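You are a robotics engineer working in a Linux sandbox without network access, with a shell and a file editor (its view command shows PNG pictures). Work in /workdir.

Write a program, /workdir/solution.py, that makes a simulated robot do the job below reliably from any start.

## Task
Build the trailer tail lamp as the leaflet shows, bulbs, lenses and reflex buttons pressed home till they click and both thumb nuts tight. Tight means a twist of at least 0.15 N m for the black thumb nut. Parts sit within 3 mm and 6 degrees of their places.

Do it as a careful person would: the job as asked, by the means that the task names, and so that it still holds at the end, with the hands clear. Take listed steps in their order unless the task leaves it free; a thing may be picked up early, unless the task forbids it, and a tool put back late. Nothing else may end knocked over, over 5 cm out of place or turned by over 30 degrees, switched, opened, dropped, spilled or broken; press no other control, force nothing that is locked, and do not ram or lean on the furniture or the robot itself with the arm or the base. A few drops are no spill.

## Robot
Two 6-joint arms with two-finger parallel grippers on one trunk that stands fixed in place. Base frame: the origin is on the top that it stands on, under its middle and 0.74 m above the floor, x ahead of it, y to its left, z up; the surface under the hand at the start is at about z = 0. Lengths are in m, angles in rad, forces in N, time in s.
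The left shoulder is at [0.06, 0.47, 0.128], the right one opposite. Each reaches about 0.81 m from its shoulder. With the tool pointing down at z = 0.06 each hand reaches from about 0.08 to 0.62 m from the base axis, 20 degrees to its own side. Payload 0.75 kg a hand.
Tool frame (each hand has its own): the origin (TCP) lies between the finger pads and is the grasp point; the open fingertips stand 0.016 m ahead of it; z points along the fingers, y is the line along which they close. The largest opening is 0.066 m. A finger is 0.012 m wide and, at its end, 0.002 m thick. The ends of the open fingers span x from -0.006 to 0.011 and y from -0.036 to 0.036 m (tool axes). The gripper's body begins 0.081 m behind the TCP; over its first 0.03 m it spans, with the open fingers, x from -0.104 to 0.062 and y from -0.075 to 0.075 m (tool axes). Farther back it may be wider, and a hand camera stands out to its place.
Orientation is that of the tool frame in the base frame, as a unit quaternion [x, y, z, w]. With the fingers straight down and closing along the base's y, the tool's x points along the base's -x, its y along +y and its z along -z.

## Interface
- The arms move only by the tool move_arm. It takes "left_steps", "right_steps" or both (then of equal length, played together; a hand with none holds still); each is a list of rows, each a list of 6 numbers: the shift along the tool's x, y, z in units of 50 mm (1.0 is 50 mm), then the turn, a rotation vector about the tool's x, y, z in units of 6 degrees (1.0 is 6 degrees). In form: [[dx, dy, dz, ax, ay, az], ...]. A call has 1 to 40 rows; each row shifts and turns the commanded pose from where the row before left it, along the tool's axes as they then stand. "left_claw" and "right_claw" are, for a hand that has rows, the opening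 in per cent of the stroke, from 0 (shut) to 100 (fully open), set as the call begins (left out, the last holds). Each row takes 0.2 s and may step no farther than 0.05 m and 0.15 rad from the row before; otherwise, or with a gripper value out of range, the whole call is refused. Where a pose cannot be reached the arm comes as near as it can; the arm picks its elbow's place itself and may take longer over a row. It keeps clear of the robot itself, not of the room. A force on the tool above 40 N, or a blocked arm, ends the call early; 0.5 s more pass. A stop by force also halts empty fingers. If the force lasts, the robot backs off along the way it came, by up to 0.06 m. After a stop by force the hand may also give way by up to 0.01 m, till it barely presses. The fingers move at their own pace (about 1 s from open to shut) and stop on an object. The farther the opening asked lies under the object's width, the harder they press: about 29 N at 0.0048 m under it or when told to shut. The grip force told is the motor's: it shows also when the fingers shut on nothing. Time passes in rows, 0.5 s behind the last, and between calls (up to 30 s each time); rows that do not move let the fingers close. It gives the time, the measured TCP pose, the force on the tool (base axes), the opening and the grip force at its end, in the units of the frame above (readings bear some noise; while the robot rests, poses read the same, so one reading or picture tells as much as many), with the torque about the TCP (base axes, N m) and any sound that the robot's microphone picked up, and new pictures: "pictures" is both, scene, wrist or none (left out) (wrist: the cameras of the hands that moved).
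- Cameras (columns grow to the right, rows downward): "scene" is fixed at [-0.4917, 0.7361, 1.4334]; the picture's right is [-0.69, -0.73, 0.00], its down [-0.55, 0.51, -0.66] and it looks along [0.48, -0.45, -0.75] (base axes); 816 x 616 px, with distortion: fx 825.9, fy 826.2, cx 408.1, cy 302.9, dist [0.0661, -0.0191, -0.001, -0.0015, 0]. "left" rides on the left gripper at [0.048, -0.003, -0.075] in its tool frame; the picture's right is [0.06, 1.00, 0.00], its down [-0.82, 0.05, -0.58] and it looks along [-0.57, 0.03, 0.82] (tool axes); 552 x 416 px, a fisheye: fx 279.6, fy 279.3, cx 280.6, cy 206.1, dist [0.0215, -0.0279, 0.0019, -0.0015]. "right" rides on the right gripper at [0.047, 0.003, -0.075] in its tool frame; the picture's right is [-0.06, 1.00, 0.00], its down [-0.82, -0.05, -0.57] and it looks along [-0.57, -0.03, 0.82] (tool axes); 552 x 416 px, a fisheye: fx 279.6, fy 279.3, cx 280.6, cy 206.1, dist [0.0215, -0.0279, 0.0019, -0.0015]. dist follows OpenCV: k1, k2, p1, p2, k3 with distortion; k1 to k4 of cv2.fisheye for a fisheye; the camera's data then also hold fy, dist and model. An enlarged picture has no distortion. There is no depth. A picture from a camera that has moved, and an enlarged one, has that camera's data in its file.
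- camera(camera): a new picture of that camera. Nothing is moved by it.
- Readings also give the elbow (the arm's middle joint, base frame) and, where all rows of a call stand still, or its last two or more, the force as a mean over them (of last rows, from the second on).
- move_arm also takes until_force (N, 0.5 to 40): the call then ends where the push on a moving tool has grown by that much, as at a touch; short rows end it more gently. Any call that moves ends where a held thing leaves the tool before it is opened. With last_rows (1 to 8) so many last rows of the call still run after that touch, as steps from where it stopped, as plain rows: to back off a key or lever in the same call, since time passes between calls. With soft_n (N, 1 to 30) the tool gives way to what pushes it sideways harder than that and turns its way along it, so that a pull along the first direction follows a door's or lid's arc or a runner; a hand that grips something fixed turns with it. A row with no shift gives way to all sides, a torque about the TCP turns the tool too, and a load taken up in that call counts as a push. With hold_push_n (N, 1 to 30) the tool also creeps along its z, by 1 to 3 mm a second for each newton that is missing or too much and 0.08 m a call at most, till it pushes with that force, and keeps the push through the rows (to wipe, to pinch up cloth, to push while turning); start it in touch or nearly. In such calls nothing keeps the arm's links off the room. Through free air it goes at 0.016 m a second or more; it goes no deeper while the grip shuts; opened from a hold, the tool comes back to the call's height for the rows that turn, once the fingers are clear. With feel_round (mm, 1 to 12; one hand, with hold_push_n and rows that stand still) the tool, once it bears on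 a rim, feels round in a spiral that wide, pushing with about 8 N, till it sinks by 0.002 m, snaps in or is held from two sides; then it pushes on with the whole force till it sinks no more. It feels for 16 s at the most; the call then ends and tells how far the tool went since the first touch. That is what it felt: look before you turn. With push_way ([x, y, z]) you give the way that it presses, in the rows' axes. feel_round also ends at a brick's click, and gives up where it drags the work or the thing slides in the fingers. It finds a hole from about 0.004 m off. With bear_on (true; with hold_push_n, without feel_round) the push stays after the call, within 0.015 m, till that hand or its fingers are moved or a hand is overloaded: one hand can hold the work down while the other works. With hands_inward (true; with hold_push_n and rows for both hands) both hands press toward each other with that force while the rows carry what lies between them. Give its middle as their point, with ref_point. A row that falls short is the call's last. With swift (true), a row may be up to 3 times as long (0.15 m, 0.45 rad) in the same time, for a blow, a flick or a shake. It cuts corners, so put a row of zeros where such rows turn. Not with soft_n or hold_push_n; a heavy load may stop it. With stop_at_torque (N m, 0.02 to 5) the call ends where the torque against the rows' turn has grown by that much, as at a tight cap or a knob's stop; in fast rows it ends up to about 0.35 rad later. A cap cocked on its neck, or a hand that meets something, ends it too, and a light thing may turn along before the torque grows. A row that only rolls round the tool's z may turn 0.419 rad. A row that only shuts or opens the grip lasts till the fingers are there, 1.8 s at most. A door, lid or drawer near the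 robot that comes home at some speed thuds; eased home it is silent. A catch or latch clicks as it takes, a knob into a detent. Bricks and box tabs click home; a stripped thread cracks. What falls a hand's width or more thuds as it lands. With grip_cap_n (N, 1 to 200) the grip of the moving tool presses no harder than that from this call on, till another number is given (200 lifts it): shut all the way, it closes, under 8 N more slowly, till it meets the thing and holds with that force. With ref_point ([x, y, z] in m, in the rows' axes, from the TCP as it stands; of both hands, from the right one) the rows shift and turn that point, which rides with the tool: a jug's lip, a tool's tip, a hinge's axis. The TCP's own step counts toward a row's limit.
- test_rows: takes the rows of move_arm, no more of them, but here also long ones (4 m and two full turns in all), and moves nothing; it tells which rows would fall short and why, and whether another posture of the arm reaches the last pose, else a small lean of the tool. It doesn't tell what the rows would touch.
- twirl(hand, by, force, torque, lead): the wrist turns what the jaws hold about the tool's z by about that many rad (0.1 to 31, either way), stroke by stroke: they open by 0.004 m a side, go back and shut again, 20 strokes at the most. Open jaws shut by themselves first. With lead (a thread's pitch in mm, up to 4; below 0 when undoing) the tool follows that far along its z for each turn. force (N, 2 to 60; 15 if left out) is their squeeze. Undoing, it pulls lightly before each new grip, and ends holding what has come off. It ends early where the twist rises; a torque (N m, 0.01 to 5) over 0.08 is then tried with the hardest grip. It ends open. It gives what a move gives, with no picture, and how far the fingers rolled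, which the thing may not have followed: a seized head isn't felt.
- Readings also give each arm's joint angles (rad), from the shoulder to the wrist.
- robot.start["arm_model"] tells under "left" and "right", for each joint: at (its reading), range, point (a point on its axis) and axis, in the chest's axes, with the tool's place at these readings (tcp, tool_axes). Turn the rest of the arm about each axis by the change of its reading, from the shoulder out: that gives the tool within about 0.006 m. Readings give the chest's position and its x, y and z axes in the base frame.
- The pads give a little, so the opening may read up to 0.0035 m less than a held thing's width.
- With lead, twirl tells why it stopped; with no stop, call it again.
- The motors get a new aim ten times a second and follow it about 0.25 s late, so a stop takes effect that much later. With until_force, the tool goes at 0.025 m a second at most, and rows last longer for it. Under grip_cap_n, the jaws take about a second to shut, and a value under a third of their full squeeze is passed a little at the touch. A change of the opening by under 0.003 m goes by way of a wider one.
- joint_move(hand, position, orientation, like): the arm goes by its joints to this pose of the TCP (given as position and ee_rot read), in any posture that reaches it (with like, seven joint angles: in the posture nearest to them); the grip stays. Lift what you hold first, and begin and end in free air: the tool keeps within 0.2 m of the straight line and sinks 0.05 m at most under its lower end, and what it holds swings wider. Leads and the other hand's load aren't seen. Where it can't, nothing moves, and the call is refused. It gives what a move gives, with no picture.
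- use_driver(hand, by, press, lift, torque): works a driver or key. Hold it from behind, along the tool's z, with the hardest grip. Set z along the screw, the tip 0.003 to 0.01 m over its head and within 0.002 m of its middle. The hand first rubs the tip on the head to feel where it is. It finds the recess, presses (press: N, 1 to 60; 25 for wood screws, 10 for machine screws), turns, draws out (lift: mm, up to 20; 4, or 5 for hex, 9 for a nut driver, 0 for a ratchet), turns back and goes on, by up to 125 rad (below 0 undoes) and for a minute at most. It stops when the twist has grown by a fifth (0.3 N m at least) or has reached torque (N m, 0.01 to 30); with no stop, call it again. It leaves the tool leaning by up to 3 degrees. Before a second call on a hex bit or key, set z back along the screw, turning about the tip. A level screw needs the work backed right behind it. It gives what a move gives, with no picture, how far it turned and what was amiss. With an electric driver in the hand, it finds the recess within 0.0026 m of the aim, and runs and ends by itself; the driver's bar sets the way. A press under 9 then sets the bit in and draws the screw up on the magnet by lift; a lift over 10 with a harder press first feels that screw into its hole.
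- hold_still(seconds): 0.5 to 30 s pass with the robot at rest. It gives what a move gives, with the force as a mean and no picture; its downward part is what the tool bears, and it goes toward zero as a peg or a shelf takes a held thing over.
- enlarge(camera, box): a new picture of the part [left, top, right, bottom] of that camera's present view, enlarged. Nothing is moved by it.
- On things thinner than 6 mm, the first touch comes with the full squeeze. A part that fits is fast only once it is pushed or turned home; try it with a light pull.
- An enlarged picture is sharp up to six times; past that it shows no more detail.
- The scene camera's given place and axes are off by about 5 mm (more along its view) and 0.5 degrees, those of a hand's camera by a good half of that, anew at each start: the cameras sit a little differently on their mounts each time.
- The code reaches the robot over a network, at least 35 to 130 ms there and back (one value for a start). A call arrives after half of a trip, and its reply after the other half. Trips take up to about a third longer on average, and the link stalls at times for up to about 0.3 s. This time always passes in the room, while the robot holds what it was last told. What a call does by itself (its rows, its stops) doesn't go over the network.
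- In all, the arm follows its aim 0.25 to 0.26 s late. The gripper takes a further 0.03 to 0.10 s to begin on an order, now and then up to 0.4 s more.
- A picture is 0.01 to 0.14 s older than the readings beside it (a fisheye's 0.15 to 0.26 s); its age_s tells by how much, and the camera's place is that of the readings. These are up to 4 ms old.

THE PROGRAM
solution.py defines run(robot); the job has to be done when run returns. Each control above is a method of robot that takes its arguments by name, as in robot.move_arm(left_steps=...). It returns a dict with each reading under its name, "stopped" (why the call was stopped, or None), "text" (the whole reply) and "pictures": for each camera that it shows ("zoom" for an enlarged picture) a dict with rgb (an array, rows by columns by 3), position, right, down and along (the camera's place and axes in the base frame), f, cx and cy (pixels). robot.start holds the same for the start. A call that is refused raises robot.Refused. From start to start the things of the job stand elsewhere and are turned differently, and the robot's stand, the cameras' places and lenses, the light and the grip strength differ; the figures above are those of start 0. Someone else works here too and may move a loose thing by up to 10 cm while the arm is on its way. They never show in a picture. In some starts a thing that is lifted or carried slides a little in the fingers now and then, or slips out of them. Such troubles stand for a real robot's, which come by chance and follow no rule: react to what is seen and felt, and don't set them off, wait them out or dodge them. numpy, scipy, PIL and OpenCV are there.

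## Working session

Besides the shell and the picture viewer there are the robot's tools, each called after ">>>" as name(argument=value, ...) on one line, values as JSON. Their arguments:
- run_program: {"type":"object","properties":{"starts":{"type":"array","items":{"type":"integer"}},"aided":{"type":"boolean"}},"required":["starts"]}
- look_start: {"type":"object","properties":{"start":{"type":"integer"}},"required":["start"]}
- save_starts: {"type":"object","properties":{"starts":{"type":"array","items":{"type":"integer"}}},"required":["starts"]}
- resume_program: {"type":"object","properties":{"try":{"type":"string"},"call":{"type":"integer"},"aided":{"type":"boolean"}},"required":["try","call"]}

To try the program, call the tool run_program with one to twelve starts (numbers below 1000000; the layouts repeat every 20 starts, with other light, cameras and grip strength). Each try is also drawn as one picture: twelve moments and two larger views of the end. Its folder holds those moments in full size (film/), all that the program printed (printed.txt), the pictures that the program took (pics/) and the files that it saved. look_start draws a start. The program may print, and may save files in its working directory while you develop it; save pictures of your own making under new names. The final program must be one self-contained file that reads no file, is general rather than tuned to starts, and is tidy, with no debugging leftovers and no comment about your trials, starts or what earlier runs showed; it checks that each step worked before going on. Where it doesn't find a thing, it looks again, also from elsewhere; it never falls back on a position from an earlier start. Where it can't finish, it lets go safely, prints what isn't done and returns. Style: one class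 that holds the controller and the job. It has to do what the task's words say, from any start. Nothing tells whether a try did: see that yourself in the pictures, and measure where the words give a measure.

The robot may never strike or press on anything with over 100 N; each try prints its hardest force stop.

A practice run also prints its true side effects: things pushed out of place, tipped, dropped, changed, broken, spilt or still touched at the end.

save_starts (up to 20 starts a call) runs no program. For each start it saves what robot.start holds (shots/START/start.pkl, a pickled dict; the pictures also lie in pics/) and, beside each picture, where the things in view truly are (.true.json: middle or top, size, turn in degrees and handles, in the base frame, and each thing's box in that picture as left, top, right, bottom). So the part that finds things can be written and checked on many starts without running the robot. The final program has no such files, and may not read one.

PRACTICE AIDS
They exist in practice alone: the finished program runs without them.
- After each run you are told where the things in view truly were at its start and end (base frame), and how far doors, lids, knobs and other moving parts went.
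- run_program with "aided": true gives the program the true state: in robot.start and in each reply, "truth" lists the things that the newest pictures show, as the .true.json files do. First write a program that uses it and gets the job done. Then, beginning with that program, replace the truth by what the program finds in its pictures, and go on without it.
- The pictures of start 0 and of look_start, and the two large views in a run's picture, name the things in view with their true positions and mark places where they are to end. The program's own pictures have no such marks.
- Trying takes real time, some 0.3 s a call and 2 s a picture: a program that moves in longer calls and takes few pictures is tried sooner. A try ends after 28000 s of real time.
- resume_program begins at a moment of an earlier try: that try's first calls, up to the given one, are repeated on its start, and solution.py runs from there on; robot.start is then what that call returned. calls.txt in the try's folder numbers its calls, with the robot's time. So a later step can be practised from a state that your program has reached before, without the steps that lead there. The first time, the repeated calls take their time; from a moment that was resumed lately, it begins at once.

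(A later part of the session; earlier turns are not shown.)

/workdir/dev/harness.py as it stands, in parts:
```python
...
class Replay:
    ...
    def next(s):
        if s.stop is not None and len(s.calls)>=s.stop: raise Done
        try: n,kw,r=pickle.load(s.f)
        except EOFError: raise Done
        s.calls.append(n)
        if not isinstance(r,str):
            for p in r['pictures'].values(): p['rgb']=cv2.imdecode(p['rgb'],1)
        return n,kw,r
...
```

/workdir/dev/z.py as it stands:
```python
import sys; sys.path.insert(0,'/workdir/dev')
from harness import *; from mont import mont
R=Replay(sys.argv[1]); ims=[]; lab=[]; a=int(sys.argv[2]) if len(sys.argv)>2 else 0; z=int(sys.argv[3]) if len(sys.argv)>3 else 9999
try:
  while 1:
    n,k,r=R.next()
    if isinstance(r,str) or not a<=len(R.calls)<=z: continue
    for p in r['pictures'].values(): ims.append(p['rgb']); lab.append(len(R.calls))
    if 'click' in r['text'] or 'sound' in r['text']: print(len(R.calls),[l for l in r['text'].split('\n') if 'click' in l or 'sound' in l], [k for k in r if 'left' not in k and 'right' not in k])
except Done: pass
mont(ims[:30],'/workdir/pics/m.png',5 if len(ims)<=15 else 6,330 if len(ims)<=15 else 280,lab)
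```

>>> run_program(starts=[5,0,3], aided=true)

```text
start 5: the program ran to its end; ended at 363 s after 274 calls; force stops 0; side effects: tl lens2 is still touched; picture: runs/025_start5/film.png
truly, at the start (base frame, m): silver reflector bowl middle [0.346, 0.296, 0.019], turned -8.0 degrees; silver reflector bowl middle [0.151, 0.272, 0.019], turned -150.0 degrees; silver reflector bowl middle [0.43, 0.196, 0.019], turned -5.0 degrees; lamp bezel middle [0.175, 0.015, 0.023], turned -90.0 degrees; orange bulb middle [0.277, 0.253, 0.028], turned -72.0 degrees; amber lens middle [0.19, -0.215, 0.031], turned -177.0 degrees; red bulb middle [0.145, 0.212, 0.028], turned -95.0 degrees; red lens middle [0.264, -0.23, 0.031], turned 76.0 degrees; white bulb middle [0.365, 0.41, 0.028], turned -23.0 degrees; frosted white lens middle [0.234, -0.319, 0.031], turned -175.0 degrees; black thumb nut middle [0.098, -0.078, 0.009], turned 38.0 degrees; red reflex button middle [0.255, 0.371, 0.019], turned -26.0 degrees; black thumb nut middle [0.427, -0.102, 0.017], turned -179.0 degrees; red reflex button middle [0.423, 0.424, 0.01], turned -79.0 degrees; tail lamp housing middle [0.3, 0.015, 0.032], turned -90.0 degrees; tail lamp job board middle [0.275, 0.015, 0.011], turned -90.0 degrees
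truly, at the end (base frame, m): silver reflector bowl middle [0.324, 0.015, 0.043], turned -38.0 degrees; silver reflector bowl middle [0.324, -0.057, 0.043], turned 80.0 degrees; silver reflector bowl middle [0.324, 0.087, 0.043], turned -32.0 degrees; lamp bezel middle [0.175, 0.015, 0.023], turned -90.0 degrees; orange bulb middle [0.324, 0.087, 0.052], turned -83.0 degrees; amber lens middle [0.19, -0.215, 0.031], turned -177.0 degrees; red bulb middle [0.324, 0.015, 0.052], turned -86.0 degrees; red lens middle [0.324, 0.015, 0.055], turned 92.0 degrees; white bulb middle [0.324, -0.057, 0.052], turned -72.0 degrees; frosted white lens middle [0.288, -0.497, 0.181], turned 143.0 degrees; black thumb nut middle [0.098, -0.078, 0.009], turned 38.0 degrees; red reflex button middle [0.255, 0.371, 0.019], turned -26.0 degrees; black thumb nut middle [0.427, -0.102, 0.017], turned -179.0 degrees
  grip [3.4 0.0 11.5] moved [-0.8 -0.4 -2.8] [-0.4 0.2 0.0] 0.90 0.53 0.91 0.51
184   lower 40:(1.6 -0.7 41.6 F4) 27:(1.1 -1.0 30.3 F2) 18:(0.6 -0.4 16.6 F-0) 9:(0.3 -0.4 13.8 F6)
187   lamp [-0.7 0.3 -0.2] yaw 0.02 0.85
188   grip [2.6 -0.4 8.7] moved [0.2 -0.2 0.0] [-0.1 -0.0 -0.0] 0.86 0.84 0.59 0.55
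195   HEARD snap
195   lower 40:(0.7 -0.5 41.7 F2) 27:(0.2 0.1 26.9 F3) 18:(0.4 -0.6 18.2 F3) 9:(0.3 -0.4 8.4 F4) 3:(0.4 -0.6 2.9 F4) -2:(0.5 -0.9 1.5 F12)
198 == advance ('bulb', 'white') t=262 real 286
202   inspect left [65.0 395.1 29.1] -> bulb/white [65.7 395.2 27.9] t0 0.96 
202   plan bulb/white white left 2.9 lean 10 roll 1 str 0.294 -> SEAT lean 10 roll 4 str 0.571
205   lower 47:(0.3 0.2 49.2 F4) 37:(1.6 0.2 38.7 F5)
206   last look [0.8 -0.5 -1.8] 0.94
209   lower 22:(1.5 0.4 24.0 F3) 9:(0.8 -0.3 10.7 F4) 0:(0.8 -0.0 1.4 F4)
211   picked, opening 0.0176
213   lamp [-0.8 -0.5 0.2] yaw -0.01 0.84
214   grip [2.7 0.0 11.9] moved [-0.3 -0.6 -0.4] [0.1 0.3 -0.0] 0.92 0.90 0.90 0.54
221   HEARD snap
221   lower 40:(0.7 -0.0 42.0 F3) 27:(-0.9 -0.5 29.4 F3) 18:(-1.4 0.3 16.4 F2) 9:(0.1 0.7 7.8 F3) 3:(-0.0 0.2 2.3 F4) -2:(0.1 0.2 1.2 F8)
224 == advance ('lens', 'orange') t=296 real 326
230   inspect right [-35.6 -244.2 28.6] -> lens/red [-36.6 -245.1 31.7] t0 0.80 
230   plan lens/red red right 0.3 lean 5 roll -7 str 0.316 -> SEAT lean 5 roll -2 str 0.550
233   lower 47:(0.0 -0.5 48.0 F3) 37:(-0.7 -0.9 38.0 F3)
234   last look [0.4 -0.0 -1.3] 0.83
237   lower 22:(-1.3 -0.5 23.5 F3) 9:(0.2 0.5 10.9 F3) 0:(0.1 0.4 1.9 F4)
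239   picked, opening 0.0472
241   lamp [0.7 0.7 -0.1] yaw -0.03 0.77
242   grip [2.4 0.0 11.9] moved [-0.1 -0.0 0.0] [0.5 -0.6 -0.0] 0.81 0.83 0.81 0.58
249   HEARD snap
250   lower 46:(-0.3 -0.5 44.4 F4) 32:(-0.7 -0.7 31.1 F4) 23:(-1.0 -0.7 23.0 F3) 14:(-0.2 -0.1 13.8 F2) 8:(-0.4 -0.5 6.6 F2) 2:(-0.6 -0.8 0.9 F3) -2:(-0.8 -0.9 0.6 F8)
253 == advance ('lens', 'orange') t=334 real 372
257   inspect right [-65.6 -335.0 29.0] -> lens/white [-66.4 -334.7 32.2] t0 0.79 
257   plan lens/white white right 1.5 lean 5 roll 1 str 0.272 -> SEAT lean 5 roll 2 str 0.527
260   lower 47:(0.6 -0.5 48.4 F4) 37:(-0.1 -0.4 38.4 F4)
261   last look [0.4 0.9 -1.4] 0.69
264   lower 22:(-0.0 -0.3 22.9 F3) 9:(-0.2 -0.3 10.5 F4) 0:(-0.4 0.2 1.3 F3)
266   picked, opening 0.0468
Giving up: the housing is not to be seen.
Not done: [('lens', 'orange'), ('lens', 'white'), ('bezel', 'middle'), ('nut', 'left'), ('nut', 'right'), ('button', 'left'), ('button', 'right')]

start 0: the program ran to its end; ended at 1733 s after 1313 calls; force stops 0; side effects: none; picture: runs/025_start0/film.png
truly, at the start (base frame, m): silver reflector bowl middle [0.381, 0.308, 0.019], turned -125.0 degrees; silver reflector bowl middle [0.521, -0.067, 0.019], turned 47.0 degrees; silver reflector bowl middle [0.553, 0.242, 0.015], turned 81.0 degrees; lamp bezel middle [0.275, -0.085, 0.023], turned -90.0 degrees; orange bulb middle [0.522, 0.122, 0.028], turned 124.0 degrees; amber lens middle [0.649, -0.346, 0.022], turned 99.0 degrees; red bulb middle [0.24, 0.153, 0.028], turned 104.0 degrees; red lens middle [0.371, -0.415, 0.031], turned 117.0 degrees; white bulb middle [0.274, 0.196, 0.028], turned -52.0 degrees; frosted white lens middle [0.386, -0.318, 0.031], turned 91.0 degrees; black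 thumb nut middle [0.537, -0.137, 0.017], turned -7.0 degrees; red reflex button middle [0.265, 0.083, 0.019], turned -86.0 degrees; black thumb nut middle [0.533, -0.308, 0.017], turned 116.0 degrees; red reflex button middle [0.304, 0.274, 0.019], turned -81.0 degrees; tail lamp housing middle [0.4, -0.085, 0.032], turned -90.0 degrees; tail lamp job board middle [0.375, -0.085, 0.011], turned -90.0 degrees
truly, at the end (base frame, m): silver reflector bowl middle [0.421, -0.017, 0.043], turned -157.0 degrees; lamp bezel middle [0.418, -0.089, 0.039], turned -93.0 degrees; orange bulb middle [0.421, -0.017, 0.052], turned 114.0 degrees; amber lens middle [0.421, -0.017, 0.055], turned 131.0 degrees; red lens middle [0.417, -0.089, 0.055], turned 151.0 degrees; frosted white lens middle [0.413, -0.161, 0.055], turned 103.0 degrees; black thumb nut middle [0.537, -0.137, 0.017], turned -7.0 degrees; red reflex button middle [0.265, 0.083, 0.019], turned -86.0 degrees; black thumb nut middle [0.411, -0.21, 0.049], turned 121.0 degrees; red reflex button middle [0.304, 0.274, 0.019], turned -81.0 degrees; green grease pot middle [0.365, 0.855, 0.028], turned -90.0 degrees; spares board middle [0.26, 0.895, 0.005], turned -90.0 degrees
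eft') t=1614 real 2328
1219   lamp [-6.6 -2.1 -0.1] yaw -3.30 0.89
1225   lower 50:(0.1 -0.7 51.8 F3) 33:(0.1 0.4 34.1 F2) 20:(-0.1 -0.3 21.7 F4) 8:(0.4 -0.1 8.9 F4) 0:(0.4 -0.2 0.8 F3)
1228   STOPPED stopped in row 3 (right hand): the torque grew by the amount asked; the commanded pose is now the measured one
1228   roll 0.29 [10.9 -123.6 64.8] F [-3.2 -2.1 -3.6] T -0.23 0.0236
1231 == advance ('nut', 'left') t=1633 real 2360
1235   lamp [-6.4 -2.6 -0.1] yaw -3.24 0.88
1241   lower 50:(-0.2 -0.1 50.4 F4) 33:(0.4 0.4 34.2 F4) 20:(0.1 -0.0 21.5 F4) 8:(0.3 0.5 9.3 F4) 0:(0.4 0.5 1.2 F4)
1244   STOPPED stopped in row 3 (right hand): the torque grew by the amount asked; the commanded pose is now the measured one
1244   roll 0.25 [11.0 -123.7 65.2] F [-3.5 -2.0 -4.7] T -0.21 0.0236
1247 == advance ('nut', 'left') t=1652 real 2388
1251   lamp [-6.5 -2.2 -0.1] yaw -3.29 0.86
1257   lower 50:(0.3 -0.7 51.5 F5) 33:(0.5 0.4 34.4 F4) 20:(-0.1 -0.1 21.7 F4) 8:(0.3 0.5 9.1 F4) 0:(0.4 0.4 1.8 F3)
1260   STOPPED stopped in row 3 (right hand): the torque grew by the amount asked; the commanded pose is now the measured one
1260   roll 0.07 [10.5 -123.1 66.2] F [-3.3 -2.8 -2.8] T -0.15 0.0238
1263 == advance ('nut', 'left') t=1671 real 2407
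1267   lamp [-6.3 -2.4 -0.1] yaw -3.27 0.87
1273   lower 50:(-0.1 0.2 50.5 F4) 33:(0.4 -0.2 33.9 F4) 20:(0.2 -0.4 20.8 F4) 8:(0.4 -0.1 9.1 F4) 0:(0.2 -0.3 1.1 F4)
1276   STOPPED stopped in row 3 (right hand): the torque grew by the amount asked; the commanded pose is now the measured one
1276   roll 0.26 [10.9 -124.2 65.9] F [-2.8 -2.0 -3.0] T -0.2 0.0236
1279 == advance ('nut', 'left') t=1689 real 2426
1283   lamp [-6.4 -2.3 -0.2] yaw -3.32 0.86
1289   lower 50:(0.6 -0.7 50.9 F4) 33:(0.7 -0.4 34.2 F4) 20:(0.7 -0.2 20.8 F3) 8:(0.3 -0.6 9.0 F4) 0:(0.7 -0.3 1.5 F3)
1292   STOPPED stopped in row 3 (right hand): the torque grew by the amount asked; the commanded pose is now the measured one
1292   roll 0.35 [11.0 -124.4 66.2] F [-2.6 -1.0 -2.6] T -0.18 0.0236
1295 == advance ('nut', 'left') t=1708 real 2446
1299   lamp [-6.3 -2.3 -0.2] yaw -3.31 0.89
1305   lower 50:(0.5 -0.6 51.0 F4) 33:(1.0 0.3 34.6 F4) 20:(0.5 0.0 21.0 F4) 8:(0.9 0.3 9.1 F4) 0:(0.5 0.0 1.3 F3)
1308   STOPPED stopped in row 3 (right hand): the torque grew by the amount asked; the commanded pose is now the measured one
1308   roll 0.06 [10.7 -123.7 65.9] F [-3.1 -1.9 -2.9] T -0.19 0.0238
Not done: [('nut', 'left'), ('nut', 'right'), ('button', 'left'), ('button', 'right')]

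start 3: the program ran to its end; ended at 502 s after 376 calls; force stops 0; side effects: tl nut1 is still touched; picture: runs/025_start3/film.png
truly, at the start (base frame, m): silver reflector bowl middle [0.181, 0.281, 0.019], turned 92.0 degrees; silver reflector bowl middle [0.38, 0.272, 0.019], turned -17.0 degrees; silver reflector bowl middle [0.271, 0.396, 0.019], turned -145.0 degrees; lamp bezel middle [0.225, 0.015, 0.023], turned -90.0 degrees; orange bulb middle [0.447, 0.192, 0.028], turned 1.0 degrees; amber lens middle [0.242, -0.186, 0.031], turned -128.0 degrees; red bulb middle [0.489, 0.426, 0.019], turned -77.0 degrees; red lens middle [0.367, -0.357, 0.031], turned 99.0 degrees; white bulb middle [0.396, 0.199, 0.028], turned 95.0 degrees; frosted white lens middle [0.441, -0.182, 0.031], turned -77.0 degrees; black thumb nut middle [0.477, -0.117, 0.017], turned -95.0 degrees; red reflex button middle [0.485, 0.33, 0.019], turned -22.0 degrees; black thumb nut middle [0.311, -0.162, 0.017], turned -95.0 degrees; red reflex button middle [0.15, 0.193, 0.01], turned 15.0 degrees; tail lamp housing middle [0.35, 0.015, 0.032], turned -90.0 degrees; tail lamp job board middle [0.325, 0.015, 0.011], turned -90.0 degrees
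truly, at the end (base frame, m): lamp bezel middle [0.374, 0.016, 0.039], turned -90.0 degrees; amber lens middle [0.374, 0.087, 0.055], turned -105.0 degrees; red lens middle [0.374, 0.015, 0.055], turned 139.0 degrees; frosted white lens middle [0.374, -0.057, 0.055], turned -67.0 degrees; black thumb nut middle [0.477, -0.117, 0.017], turned -95.0 degrees; black thumb nut middle [0.279, -0.505, 0.186], turned -145.0 degrees; red reflex button middle [0.15, 0.193, 0.01], turned 15.0 degrees
.0 0.5 37.8 F4)
274   last look [0.2 0.2 -0.9] 0.81
277   lower 22:(0.3 0.7 23.2 F5) 9:(-0.7 0.3 10.5 F4) 0:(-0.2 0.4 0.7 F3)
279   picked, opening 0.0464
281   lamp [0.2 0.3 -0.1] yaw 0.01 0.85
282   grip [2.1 0.0 11.3] moved [-0.3 0.1 0.9] [0.3 0.6 -0.1] 0.79 0.79 0.79 0.60
290   lower 46:(0.9 -0.8 44.7 F3) 32:(0.2 -0.2 34.5 F4) 23:(-1.3 -0.5 23.3 F3) 14:(0.9 -1.4 14.4 F3) 8:(0.0 -0.1 8.4 F2) 3:(-0.3 0.2 5.6 F3) -2:(-0.2 0.1 1.3 F6)
291   HEARD snap
291   press -4:(-0.3 -0.2 0.4 F13) True
294 == advance ('lens', 'orange') t=391 real 446
298   inspect right [-107.7 -201.2 29.2] -> lens/orange [-108.0 -200.8 31.8] t0 0.81 
298   plan lens/orange orange right 8.6 lean 20 roll -26 str 0.293 -> SEAT lean 20 roll -1 str 0.584
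301   lower 47:(-1.4 -0.0 48.5 F4) 37:(0.7 -0.3 38.3 F4)
302   last look [0.1 0.4 -1.5] 0.76
305   lower 22:(-0.4 0.5 24.3 F4) 9:(-0.3 0.3 11.4 F4) 0:(-0.8 0.8 2.4 F3)
306   lower -0:(-0.7 0.7 1.9 F3)
308   picked, opening 0.0464
310   lamp [0.1 0.7 0.1] yaw -0.20 0.80
311   grip [2.3 0.0 12.3] moved [-1.3 0.1 1.1] [0.2 4.7 -0.1] 0.75 0.76 0.77 0.47
319   HEARD snap
319   lower 46:(-0.6 -1.8 44.1 F2) 32:(-1.3 -0.9 31.5 F4) 23:(-0.2 -1.2 22.7 F3) 14:(-0.9 -0.5 13.6 F3) 8:(-0.8 -1.3 7.5 F4) 2:(-0.8 -0.6 2.0 F4) -2:(-0.2 0.4 -0.0 F7)
322 == advance ('bezel', 'middle') t=426 real 486
328   plan bezel/None middle left 0.8 lean 5 roll -21 str 0.482 -> SEAT lean 5 roll -36 str 0.555
331   lower 47:(0.0 -0.2 47.2 F2) 37:(0.7 -0.0 37.4 F3)
332   last look [0.0 0.0 -2.1] 0.73
335   lower 22:(0.6 -0.3 22.4 F3) 9:(0.3 -0.8 9.6 F4) 0:(0.1 -0.1 0.4 F3)
337   picked, opening 0.0585
339   lamp [-0.2 0.5 0.1] yaw -0.06 0.57
340   grip [2.2 0.0 11.3] moved [-1.1 -0.9 -1.6] [-0.1 -0.2 -0.0] 0.76 0.77 0.77 0.32
350   lower 52:(-0.4 -0.2 53.0 F-1) 43:(-0.5 0.2 41.4 F2) 34:(-0.5 0.2 32.9 F3) 28:(-0.3 0.3 28.8 F4) 22:(-0.3 0.4 22.2 F2) 16:(-0.3 0.1 16.4 F3) 10:(-0.1 0.2 10.0 F3) 4:(-0.2 -0.2 4.4 F2) -2:(-0.0 -0.1 1.2 F11)
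353 == advance ('nut', 'left') t=467 real 542
359   inspect right [-38.7 -177.3 15.8] -> nut/black [-38.7 -176.3 18.0] t0 0.88 
359   plan nut/black right right 0.1 lean 0 roll -0 str 0.412 -> SEAT lean 0 roll 20 str 0.504
362   lower 47:(-0.2 -0.2 47.3 F3) 37:(-0.2 -0.5 37.5 F2)
363   last look [-0.1 0.1 -0.6] 0.84
366   lower 22:(-0.9 0.6 23.3 F4) 9:(-0.6 0.9 10.5 F4) 0:(0.5 0.4 1.3 F4)
368   picked, opening 0.024
Giving up: the housing is not to be seen.
Not done: [('nut', 'left'), ('nut', 'right'), ('button', 'left'), ('button', 'right')]
```

```bash
cd /workdir; grep -v "lower\|picked" runs/025_start0/printed.txt | cut -c1-170 | head -150
```

```text
62   inspect left [-126.7 281.4 28.2] -> bulb/white [-125.7 281.2 28.5] t0 0.95 
62 stock 24 views; bezel/None [-125.2 -0.2 22.0] t0 0.67, lens/white [-13.1 -232.4 29.1] t1 0.71, lens/red [-28.5 -329.8 28.7] t1 0.77, lens/orange [245.7 -261.4 25.8] t0
62 == advance ('bowl', 'orange') t=101 real 119
66   inspect left [-18.6 393.6 20.5] -> bowl/None [-18.7 393.4 20.7] t0 0.79 
66   plan bowl/None orange left 3.8 lean 15 roll 4 str 0.333 -> SEAT lean 15 roll 2 str 0.572
70   last look [-0.3 -0.3 -0.8] 0.80
77   lamp [0.1 -0.1 -0.2] yaw -0.12 0.84
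78   grip [2.9 0.0 11.2] moved [-0.3 0.5 0.6] [0.0 -0.2 -0.0] 0.77 0.77 0.78 0.76
88 == advance ('bowl', 'red') t=134 real 150
94   inspect right [120.7 17.9 21.7] -> bowl/None [120.7 18.4 21.2] t1 0.84 
94   plan bowl/None white right 3.7 lean 16 roll 2 str 0.572 -> SEAT lean 15 roll -0 str 0.450
98   last look [-0.2 -0.1 -1.2] 0.85
105   lamp [-0.0 -0.2 -0.6] yaw 0.07 0.90
106   grip [2.2 0.0 10.9] moved [-0.3 0.3 -0.1] [0.1 -0.3 -0.0] 0.74 0.74 0.74 0.28
116 == advance ('bowl', 'red') t=173 real 185
122   inspect left [153.2 327.9 18.0] -> bowl/None [153.8 328.2 17.1] t18 0.81 
122   plan bowl/None red left 6.8 lean 2 roll 19 str 0.559 -> spot [-228.0 -28.0 0.0] t0 lean 20 roll -2 str 0.531
126   last look [-0.4 -0.4 -0.6] 0.82
133   grip [2.2 0.0 10.1] moved [0.4 0.3 0.4] [-0.2 -0.1 0.1] 0.69 0.66 0.69 0.66
140 == advance ('bowl', 'red') t=211 real 218
146   inspect right [-227.4 -28.5 11.0] -> bowl/None [-228.4 -28.3 11.9] t0 0.83 
146   plan bowl/None red right 0.0 lean 0 roll -2 str 0.390 -> SEAT lean 0 roll 4 str 0.552
150   last look [0.2 0.3 -0.6] 0.83
157   lamp [0.2 0.2 0.1] yaw 0.03 0.90
158   grip [1.8 0.0 10.6] moved [0.3 0.5 0.0] [-0.1 0.1 -0.0] 0.73 0.73 0.74 0.72
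168 == advance ('bulb', 'orange') t=251 real 260
174   inspect left [122.5 206.5 27.8] -> bulb/orange [122.7 207.3 28.6] t0 0.90 
174   plan bulb/orange orange left 4.4 lean 20 roll -4 str 0.528 -> SEAT lean 20 roll 2 str 0.556
178   last look [-0.3 0.3 0.2] 0.91
185   lamp [0.1 0.0 -0.2] yaw -0.07 0.85
186   grip [0.6 0.0 8.7] moved [0.1 0.4 0.4] [-0.1 0.4 0.0] 0.90 0.90 0.90 0.87
193   HEARD snap
196 == advance ('bulb', 'red') t=290 real 305
200   inspect left [-159.7 239.3 27.8] -> bulb/red [-159.2 237.7 26.3] t0 0.86 
200   plan bulb/red red left 5.8 lean 0 roll -2 str 0.390 -> spot [-228.0 44.0 0.0] t0 lean 0 roll -4 str 0.537
204   last look [0.2 -0.2 -1.6] 0.88
211   grip [1.9 0.0 10.2] moved [-0.3 0.3 -2.0] [0.2 -4.9 0.0] 0.54 0.49 0.52 0.50
218 == advance ('bulb', 'red') t=322 real 341
224   inspect right [-228.4 43.7 18.9] -> bulb/red [-229.5 47.5 19.1] t0 0.91 
224   plan bulb/red red right 0.1 lean 0 roll 4 str 0.463 -> SEAT lean 0 roll 4 str 0.556
228   last look [-0.0 -0.5 -0.0] 0.93
235   lamp [0.3 -0.1 -0.2] yaw 0.02 0.90
236   grip [3.0 0.0 11.5] moved [0.3 0.3 0.2] [0.1 0.2 -0.0] 0.95 0.93 0.77 0.47
243   HEARD snap
246 == advance ('bulb', 'white') t=362 real 381
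252   inspect left [-125.7 281.2 28.5] -> bulb/white [-125.7 281.3 28.7] t0 0.93 
252   plan bulb/white white left 5.7 lean 0 roll -1 str 0.375 -> spot [-228.0 44.0 0.0] t0 lean 0 roll -4 str 0.537
256   last look [-0.0 -0.2 -0.5] 0.93
263   grip [2.4 0.0 11.0] moved [-0.1 0.2 0.3] [-0.1 -0.3 -0.0] 0.75 0.73 0.65 0.46
270 == advance ('bulb', 'white') t=401 real 419
276   inspect right [-227.5 43.9 19.6] -> bulb/white [-227.9 43.9 20.3] t0 0.96 
276   plan bulb/white white right 0.0 lean 0 roll -5 str 0.460 -> SEAT lean 0 roll -0 str 0.508
280   last look [1.0 0.2 -0.6] 0.93
287   lamp [0.4 0.4 -0.2] yaw 0.08 0.87
288   grip [2.1 0.0 11.2] moved [0.2 0.4 -0.0] [-0.1 0.3 0.0] 0.96 0.96 0.66 0.50
295   HEARD snap
298 == advance ('lens', 'orange') t=441 real 456
302   inspect right [-13.1 -232.4 29.1] -> lens/white [-14.0 -232.9 32.0] t0 0.79 
302   plan lens/white white right 0.0 lean 0 roll -0 str 0.386 -> SEAT lean 0 roll -0 str 0.507
306   last look [-0.0 0.3 -1.0] 0.72
313   lamp [0.3 0.3 0.3] yaw 0.14 0.87
314   grip [3.1 0.0 11.3] moved [-0.4 0.2 -0.5] [0.2 0.0 -0.0] 0.73 0.71 0.73 0.53
322   HEARD snap
325 == advance ('lens', 'orange') t=473 real 496
329   inspect right [-28.5 -329.8 28.7] -> lens/red [-28.9 -329.8 31.9] t0 0.84 
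329   plan lens/red red right 0.1 lean 0 roll 3 str 0.345 -> SEAT lean 0 roll 4 str 0.555
333   last look [0.1 -0.0 -0.8] 0.81
340   lamp [0.3 0.3 -0.1] yaw 0.04 0.86
341   grip [2.9 0.0 11.8] moved [-0.2 0.2 0.1] [0.2 -0.8 -0.0] 0.85 0.85 0.84 0.59
349   HEARD snap
352 == advance ('lens', 'orange') t=507 real 538
356   inspect right [245.7 -261.4 25.8] -> lens/orange [248.5 -260.5 24.7] t0 0.84 
356   plan lens/orange orange right 11.3 lean 20 roll -121 str 0.573 -> SEAT lean 20 roll -125 str 0.558
360   last look [1.4 0.0 -1.8] 0.78
368   lamp [-0.5 -0.0 0.2] yaw 0.03 0.86
369   grip [1.5 0.0 11.7] moved [-1.5 -0.2 2.1] [-0.2 1.5 -0.1] 0.74 0.77 0.69 0.28
378   HEARD snap
378   press -4:(0.8 -0.5 -1.7 F9) True
381 == advance ('bezel', 'middle') t=551 real 592
385   plan bezel/None middle right 0.6 lean 1 roll 30 str 0.460 -> SEAT lean 0 roll 44 str 0.550
389   last look [-0.7 0.5 -1.1] 0.67
396   lamp [0.2 0.4 0.3] yaw 0.01 0.71
397   grip [1.8 0.0 11.7] moved [-0.6 0.1 -0.1] [0.1 -0.2 -0.0] 0.74 0.74 0.74 0.34
410 == advance ('nut', 'left') t=586 real 633
414   inspect right [133.3 -223.0 17.1] -> nut/black [133.4 -222.6 18.5] t1 0.84 
414   plan nut/black right right 0.2 lean 1 roll 1 str 0.516 -> SEAT lean 0 roll 34 str 0.479
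418   last look [0.3 0.2 -0.2] 0.79
429   lamp [0.5 -0.1 0.8] yaw -0.16 0.82
430   grip [2.1 0.0 10.7] moved [-0.6 0.5 0.8] [0.2 -0.4 0.0] 0.84 0.84 0.84 0.83
439 == advance ('nut', 'left') t=624 real 683
441   lamp [-0.1 -0.2 0.1] yaw 0.38 0.87
450   roll 1.09 [25.0 -120.1 66.1] F [-3.0 -1.8 2.1] T -0.01 0.0236
455   roll 1.09 [24.8 -120.1 66.0] F [1.6 1.0 3.1] T 0.01 0.0238
460   roll 1.09 [24.5 -120.8 65.9] F [-2.6 -1.3 5.5] T 0.05 0.0238
465   roll 1.09 [24.5 -120.9 65.9] F [1.0 1.1 8.8] T 0.03 0.0238
470   roll 1.09 [24.3 -120.9 66.0] F [0.0 0.8 8.2] T 0.05 0.0238
475   roll 1.08 [24.3 -120.9 66.0] F [0.1 0.4 7.7] T 0.08 0.0238
478   roll 1.08 [24.2 -121.0 66.5] F [-3.8 -2.3 0.1] T 0.04 0.0238
481   roll 1.07 [23.7 -121.4 66.8] F [-0.1 -0.9 1.6] T 0.05 0.0238
484   roll 1.08 [23.5 -121.4 67.2] F [-3.6 -2.7 0.7] T 0.07 0.0236
488   roll 1.09 [23.5 -121.3 65.1] F [-1.3 -1.1 4.1] T 0.03 0.0236
491   roll 1.08 [23.4 -121.0 65.3] F [-3.2 -3.9 0.3] T 0.04 0.0236
494   roll 1.08 [23.3 -121.2 65.5] F [0.6 1.1 2.0] T 0.05 0.0236
497   roll 1.08 [22.8 -121.6 66.0] F [-0.6 -0.6 0.8] T 0.04 0.0236
500   roll 1.09 [22.5 -121.6 66.2] F [-0.9 -1.3 0.0] T 0.07 0.0238
504   roll 1.09 [22.4 -121.6 65.2] F [-1.1 -0.6 4.4] T 0.03 0.0238
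507   roll 1.08 [22.1 -121.6 65.6] F [-2.4 -0.2 0.2] T 0.09 0.0238
510   roll 1.08 [21.8 -121.7 66.0] F [-0.8 0.3 2.5] T 0.02 0.0238
514   roll 1.09 [21.5 -121.8 64.3] F [-6.0 -3.5 3.4] T 0.03 0.0236
517   roll 1.08 [21.1 -122.4 64.8] F [-5.4 -3.6 0.3] T 0.04 0.0236
520   roll 1.08 [20.7 -122.4 65.3] F [-2.0 -1.2 0.6] T 0.04 0.0236
524   roll 1.09 [20.4 -122.8 64.7] F [-4.1 -2.6 8.1] T 0.09 0.0236
527   roll 1.08 [19.4 -123.6 65.3] F [-4.5 -4.2 0.0] T 0.04 0.0238
531   roll 1.10 [19.1 -124.1 64.2] F [-4.9 -2.9 8.8] T 0.07 0.0238
534   roll 1.08 [17.3 -125.0 65.1] F [-6.7 -4.2 1.1] T 0.07 0.0236
538   roll 1.09 [16.8 -125.7 64.7] F [-3.2 -1.7 11.4] T 0.05 0.0234
542   roll 1.09 [16.0 -126.8 64.0] F [-7.5 -3.1 8.0] T 0.09 0.0234
545   roll 1.07 [14.2 -129.5 64.9] F [-3.9 -4.9 4.8] T 0.11 0.0226
549   STOPPED stopped in row 7 (right hand): the held thing left the tool; the commanded pose is now the measured one
549   roll 0.49 [21.9 -140.3 61.6] F [-2.4 -2.0 -0.8] T -0.03 0.0
552 == advance ('nut', 'left') t=811 real 1076
558   lamp [-6.3 -2.4 0.1] yaw -3.04 0.50
567   roll 1.09 [12.3 -123.7 66.5] F [3.0 0.9 2.8] T 0.01 0.0238
572   roll 1.09 [12.3 -124.2 66.5] F [1.1 1.1 3.4] T 0.06 0.0238
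577   roll 1.09 [12.5 -124.5 66.3] F [-0.1 -0.9 7.1] T 0.07 0.0238
582   roll 1.09 [12.5 -124.7 66.2] F [1.4 0.6 11.2] T 0.04 0.0238
587   roll 1.09 [12.3 -124.9 66.3] F [-0.2 0.3 9.5] T 0.08 0.0238
592   roll 1.09 [12.4 -124.7 66.2] F [4.2 3.2 11.1] T 0.05 0.0238
595   roll 1.09 [12.3 -124.9 66.3] F [-3.2 -1.6 0.0] T 0.03 0.0238
598   roll 1.09 [12.4 -124.9 66.4] F [3.9 3.9 2.9] T 0.02 0.0236
601   HEARD pop
601   roll 1.08 [12.3 -125.0 66.5] F [-0.6 -0.3 0.6] T 0.12 0.0236
604   STOPPED stopped in row 6 (right hand): the torque grew by the amount asked; the commanded pose is now the measured one
604   roll 0.30 [12.5 -125.0 66.7] F [-3.1 -2.6 -0.2] T -0.2 0.0236
607 == advance ('nut', 'left') t=891 real 1265
611   lamp [-5.6 -1.8 -0.1] yaw -2.97 0.85
620   STOPPED stopped in row 3 (right hand): the torque grew by the amount asked; the commanded pose is now the measured one
620   roll 0.27 [12.3 -123.1 65.9] F [-2.2 -1.8 -3.5] T -0.22 0.0236
623 == advance ('nut', 'left') t=910 real 1292
627   lamp [-5.6 -1.9 -0.1] yaw -3.02 0.87
636   STOPPED stopped in row 3 (right hand): the torque grew by the amount asked; the commanded pose is now the measured one
636   roll 0.29 [12.2 -123.1 65.4] F [-1.4 -1.8 -2.3] T -0.22 0.0236
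639 == advance ('nut', 'left') t=928 real 1320
643   lamp [-6.6 -2.3 -0.2] yaw -2.65 0.88
652   STOPPED stopped in row 3 (right hand): the torque grew by the amount asked; the commanded pose is now the measured one
652   roll 0.08 [12.0 -123.3 66.7] F [-3.0 -3.3 -3.5] T -0.13 0.0238
655 == advance ('nut', 'left') t=947 real 1342
659   lamp [-5.4 -2.4 -0.1] yaw -3.02 0.87
668   STOPPED stopped in row 3 (right hand): the torque grew by the amount asked; the commanded pose is now the measured one
668   roll 0.27 [12.6 -124.0 64.9] F [-2.8 -1.5 -3.3] T -0.19 0.0236
```

```bash
cd /workdir; cat > dev/n1.py <<'E'
from harness import *
R=Replay(sys.argv[1]); a,z=int(sys.argv[2]),int(sys.argv[3]); names=sys.argv[4].split(','); hand=sys.argv[5]; last=None
try:
  while 1:
    n,k,r=R.next(); i=len(R.calls)
    if isinstance(r,str) or i<a: continue
    if i>z: break
    L=r.get('truth') or []; L=L['things'] if isinstance(L,dict) else L
    s=' '.join('%s%s y%.0f t%d'%(t['name'][:3]+t['name'].split()[-1][:3],[round(1000*c) for c in t['centre']],t['yaw'],t['tilt']) for t in L if any(x in t['name'] for x in names))
    q=r.get(hand+'_joint angles',[0]*7)
    if s!=last or 'stop_at' in str(k): print(i,n[:4],len(k.get(hand+'_steps',[])),k.get(hand+'_claw'),'q6 %.3f'%q[6],r.get(hand+'_torque',[0,0,0])[2],s,r.get('heard') or '')
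    last=s
except Done: pass
E
python3 dev/n1.py runs/025_start0 430 625 nut,housing right | cut -c1-200; python3 dev/z.py runs/025_start0 428 612 >/dev/null
```

```text
430 enla 0 None q6 0.000 0 blanut[537, -137, 17] y-7 t0 blanut[424, -207, 202] y166 t1 taihou[400, -85, 32] y-90 t0 
431 move 6 None q6 -0.553 0.02 blanut[537, -137, 17] y-7 t0 blanut[424, -206, 101] y166 t1 taihou[400, -85, 32] y-90 t0 
432 move 2 None q6 -0.553 0.0 blanut[537, -137, 17] y-7 t0 blanut[424, -206, 89] y166 t1 taihou[400, -85, 32] y-90 t0 
433 move 2 None q6 -0.553 -0.03 blanut[537, -137, 17] y-7 t0 blanut[424, -206, 77] y166 t1 taihou[400, -85, 32] y-90 t0 
434 move 2 None q6 -0.553 -0.03 blanut[537, -137, 17] y-7 t0 blanut[424, -206, 67] y166 t1 taihou[400, -85, 32] y-90 t0 
435 move 2 None q6 -0.553 -0.02 blanut[537, -137, 17] y-7 t0 blanut[424, -206, 59] y166 t1 taihou[400, -85, 32] y-90 t0 
436 move 1 None q6 -0.553 0.0 blanut[537, -137, 17] y-7 t0 blanut[424, -206, 55] y167 t0 taihou[400, -85, 32] y-90 t0 
450 move 7 0.0 q6 -0.370 -0.01 blanut[537, -137, 17] y-7 t0 blanut[424, -206, 55] y104 t0 taihou[400, -85, 32] y-90 t0 
455 move 7 0.0 q6 -0.377 0.01 blanut[537, -137, 17] y-7 t0 blanut[424, -206, 55] y42 t0 taihou[400, -85, 32] y-90 t0 
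460 move 7 0.0 q6 -0.380 0.05 blanut[537, -137, 17] y-7 t0 blanut[424, -206, 55] y-20 t0 taihou[400, -85, 32] y-90 t0 
465 move 7 0.0 q6 -0.389 0.03 blanut[537, -137, 17] y-7 t0 blanut[424, -206, 54] y-82 t0 taihou[400, -85, 32] y-90 t0 
470 move 7 0.0 q6 -0.403 0.05 blanut[537, -137, 17] y-7 t0 blanut[424, -206, 54] y-144 t0 taihou[400, -85, 32] y-90 t0 
475 move 7 0.0 q6 -0.422 0.08 blanut[537, -137, 17] y-7 t0 blanut[424, -206, 54] y154 t0 taihou[400, -85, 32] y-90 t0 
478 move 10 0.0 q6 -0.435 0.04 blanut[537, -137, 17] y-7 t0 blanut[424, -206, 54] y91 t0 taihou[400, -85, 32] y-90 t0 
481 move 10 0.0 q6 -0.452 0.05 blanut[537, -137, 17] y-7 t0 blanut[423, -206, 54] y29 t0 taihou[400, -85, 32] y-90 t0 
484 move 10 0.0 q6 -0.466 0.07 blanut[537, -137, 17] y-7 t0 blanut[423, -206, 54] y-34 t0 taihou[400, -85, 32] y-90 t0 
486 move 6 47.878787878787875 q6 -1.560 0.04 blanut[537, -137, 17] y-7 t0 blanut[423, -206, 53] y-34 t0 taihou[400, -85, 32] y-90 t0 
488 move 10 0.0 q6 -0.473 0.03 blanut[537, -137, 17] y-7 t0 blanut[423, -206, 53] y-96 t0 taihou[400, -85, 32] y-90 t0 
491 move 10 0.0 q6 -0.487 0.04 blanut[537, -137, 17] y-7 t0 blanut[423, -206, 53] y-158 t0 taihou[400, -85, 32] y-90 t0 
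494 move 10 0.0 q6 -0.501 0.05 blanut[537, -137, 17] y-7 t0 blanut[423, -206, 53] y139 t0 taihou[400, -85, 32] y-90 t0 
497 move 10 0.0 q6 -0.517 0.04 blanut[537, -137, 17] y-7 t0 blanut[422, -206, 53] y77 t0 taihou[399, -85, 32] y-90 t0 
499 move 6 47.878787878787875 q6 -1.613 -0.04 blanut[537, -137, 17] y-7 t0 blanut[422, -206, 53] y78 t0 taihou[399, -85, 32] y-90 t0 
500 move 10 0.0 q6 -0.525 0.07 blanut[537, -137, 17] y-7 t0 blanut[422, -207, 53] y16 t0 taihou[399, -85, 32] y-91 t0 
504 move 10 0.0 q6 -0.532 0.03 blanut[537, -137, 17] y-7 t0 blanut[422, -206, 52] y-46 t0 taihou[399, -85, 32] y-91 t0 
507 move 10 0.0 q6 -0.545 0.09 blanut[537, -137, 17] y-7 t0 blanut[422, -207, 52] y-109 t0 taihou[399, -85, 32] y-91 t0 
510 move 10 0.0 q6 -0.560 0.02 blanut[537, -137, 17] y-7 t0 blanut[421, -207, 52] y-172 t0 taihou[399, -85, 32] y-91 t0 
514 move 10 0.0 q6 -0.572 0.03 blanut[537, -137, 17] y-7 t0 blanut[421, -207, 52] y125 t0 taihou[399, -85, 32] y-91 t0 
516 move 6 47.878787878787875 q6 -1.669 0.0 blanut[537, -137, 17] y-7 t0 blanut[421, -207, 52] y124 t0 taihou[399, -85, 32] y-91 t0 
517 move 10 0.0 q6 -0.585 0.04 blanut[537, -137, 17] y-7 t0 blanut[421, -207, 52] y62 t0 taihou[398, -86, 32] y-91 t0 
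520 move 10 0.0 q6 -0.604 0.04 blanut[537, -137, 17] y-7 t0 blanut[420, -207, 52] y-1 t0 taihou[398, -86, 32] y-91 t0 
524 move 10 0.0 q6 -0.609 0.09 blanut[537, -137, 17] y-7 t0 blanut[420, -207, 51] y-63 t0 taihou[398, -86, 32] y-91 t0 
527 move 10 0.0 q6 -0.627 0.04 blanut[537, -137, 17] y-7 t0 blanut[419, -207, 51] y-126 t0 taihou[398, -86, 32] y-91 t0 
531 move 10 0.0 q6 -0.637 0.07 blanut[537, -137, 17] y-7 t0 blanut[419, -208, 51] y172 t0 taihou[398, -86, 32] y-91 t0 
534 move 10 0.0 q6 -0.653 0.07 blanut[537, -137, 17] y-7 t0 blanut[417, -208, 51] y109 t0 taihou[397, -86, 32] y-92 t0 
536 move 6 47.878787878787875 q6 -1.744 -0.05 blanut[537, -137, 17] y-7 t0 blanut[417, -208, 51] y108 t0 taihou[397, -86, 32] y-92 t0 
538 move 10 0.0 q6 -0.658 0.05 blanut[537, -137, 17] y-7 t0 blanut[416, -208, 51] y46 t0 taihou[396, -87, 32] y-92 t0 
539 move 1 None q6 -0.656 -0.05 blanut[537, -137, 17] y-7 t0 blanut[416, -208, 51] y45 t0 taihou[396, -87, 32] y-92 t0 
540 move 6 47.878787878787875 q6 -1.754 -0.1 blanut[537, -137, 17] y-7 t0 blanut[416, -208, 51] y48 t0 taihou[396, -87, 32] y-92 t0 
542 move 10 0.0 q6 -0.674 0.09 blanut[537, -137, 17] y-7 t0 blanut[416, -209, 51] y-14 t0 taihou[396, -87, 32] y-92 t0 
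543 move 1 None q6 -0.672 -0.07 blanut[537, -137, 17] y-7 t0 blanut[416, -209, 51] y-15 t0 taihou[396, -87, 32] y-92 t0 
544 move 6 47.878787878787875 q6 -1.765 -0.09 blanut[537, -137, 17] y-7 t0 blanut[416, -209, 51] y-6 t0 taihou[396, -87, 32] y-92 t0 
545 move 10 0.0 q6 -0.693 0.11 blanut[537, -137, 17] y-7 t0 blanut[414, -209, 50] y-68 t0 taihou[395, -87, 32] y-92 t0 
547 move 6 47.878787878787875 q6 -1.782 -0.12 blanut[537, -137, 17] y-7 t0 blanut[414, -209, 50] y-53 t0 taihou[395, -87, 32] y-92 t0 
548 move 1 None q6 -1.792 0.0 blanut[537, -137, 17] y-7 t0 blanut[414, -209, 50] y-52 t0 taihou[395, -87, 32] y-92 t0 
549 move 10 0.0 q6 -1.304 -0.03 blanut[537, -137, 17] y-7 t0 blanut[411, -210, 51] y-22 t0 taihou[394, -88, 32] y-93 t0 
565 move 3 0.0 q6 -1.388 0.0 blanut[537, -137, 17] y-7 t0 blanut[411, -210, 51] y-21 t0 taihou[394, -88, 32] y-93 t0 
567 move 7 0.0 q6 -0.297 0.01 blanut[537, -137, 17] y-7 t0 blanut[411, -210, 50] y-84 t0 taihou[394, -88, 32] y-93 t0 
571 move 1 None q6 -1.391 -0.01 blanut[537, -137, 17] y-7 t0 blanut[412, -210, 50] y-84 t0 taihou[394, -88, 32] y-93 t0 
572 move 7 0.0 q6 -0.302 0.06 blanut[537, -137, 17] y-7 t0 blanut[411, -210, 50] y-147 t0 taihou[394, -88, 32] y-93 t0 
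575 move 3 0.0 q6 -1.400 -0.03 blanut[537, -137, 17] y-7 t0 blanut[412, -210, 50] y-147 t0 taihou[394, -88, 32] y-93 t0 
577 move 7 0.0 q6 -0.312 0.07 blanut[537, -137, 17] y-7 t0 blanut[412, -210, 50] y151 t0 taihou[394, -88, 32] y-93 t0 
582 move 7 0.0 q6 -0.325 0.04 blanut[537, -137, 17] y-7 t0 blanut[412, -210, 50] y89 t0 taihou[394, -88, 32] y-93 t0 
583 move 1 None q6 -0.323 0.0 blanut[537, -137, 17] y-7 t0 blanut[412, -210, 50] y88 t0 taihou[394, -88, 32] y-93 t0 
587 move 7 0.0 q6 -0.332 0.08 blanut[537, -137, 17] y-7 t0 blanut[412, -210, 50] y26 t0 taihou[394, -88, 32] y-93 t0 
592 move 7 0.0 q6 -0.344 0.05 blanut[537, -137, 17] y-7 t0 blanut[412, -210, 49] y-37 t0 taihou[394, -88, 32] y-93 t0 
595 move 10 0.0 q6 -0.351 0.03 blanut[537, -137, 17] y-7 t0 blanut[412, -210, 49] y-100 t0 taihou[394, -88, 32] y-93 t0 
598 move 10 0.0 q6 -0.356 0.02 blanut[537, -137, 17] y-7 t0 blanut[412, -210, 49] y-162 t0 taihou[394, -88, 32] y-93 t0 
599 move 1 None q6 -0.354 0.03 blanut[537, -137, 17] y-7 t0 blanut[412, -210, 49] y-163 t0 taihou[394, -88, 32] y-93 t0 
601 move 10 0.0 q6 -0.368 0.12 blanut[537, -137, 17] y-7 t0 blanut[412, -210, 49] y134 t0 taihou[394, -88, 32] y-93 t0 pop
604 move 10 0.0 q6 -1.155 -0.2 blanut[537, -137, 17] y-7 t0 blanut[412, -210, 49] y117 t0 taihou[394, -88, 32] y-93 t0 
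620 move 7 0.0 q6 -1.119 -0.22 blanut[537, -137, 17] y-7 t0 blanut[412, -210, 49] y117 t0 taihou[394, -88, 32] y-93 t0 
622 move 3 56.96969696969697 q6 -1.127 0.01 blanut[537, -137, 17] y-7 t0 blanut[412, -210, 49] y118 t0 taihou[394, -88, 32] y-93 t0 
```

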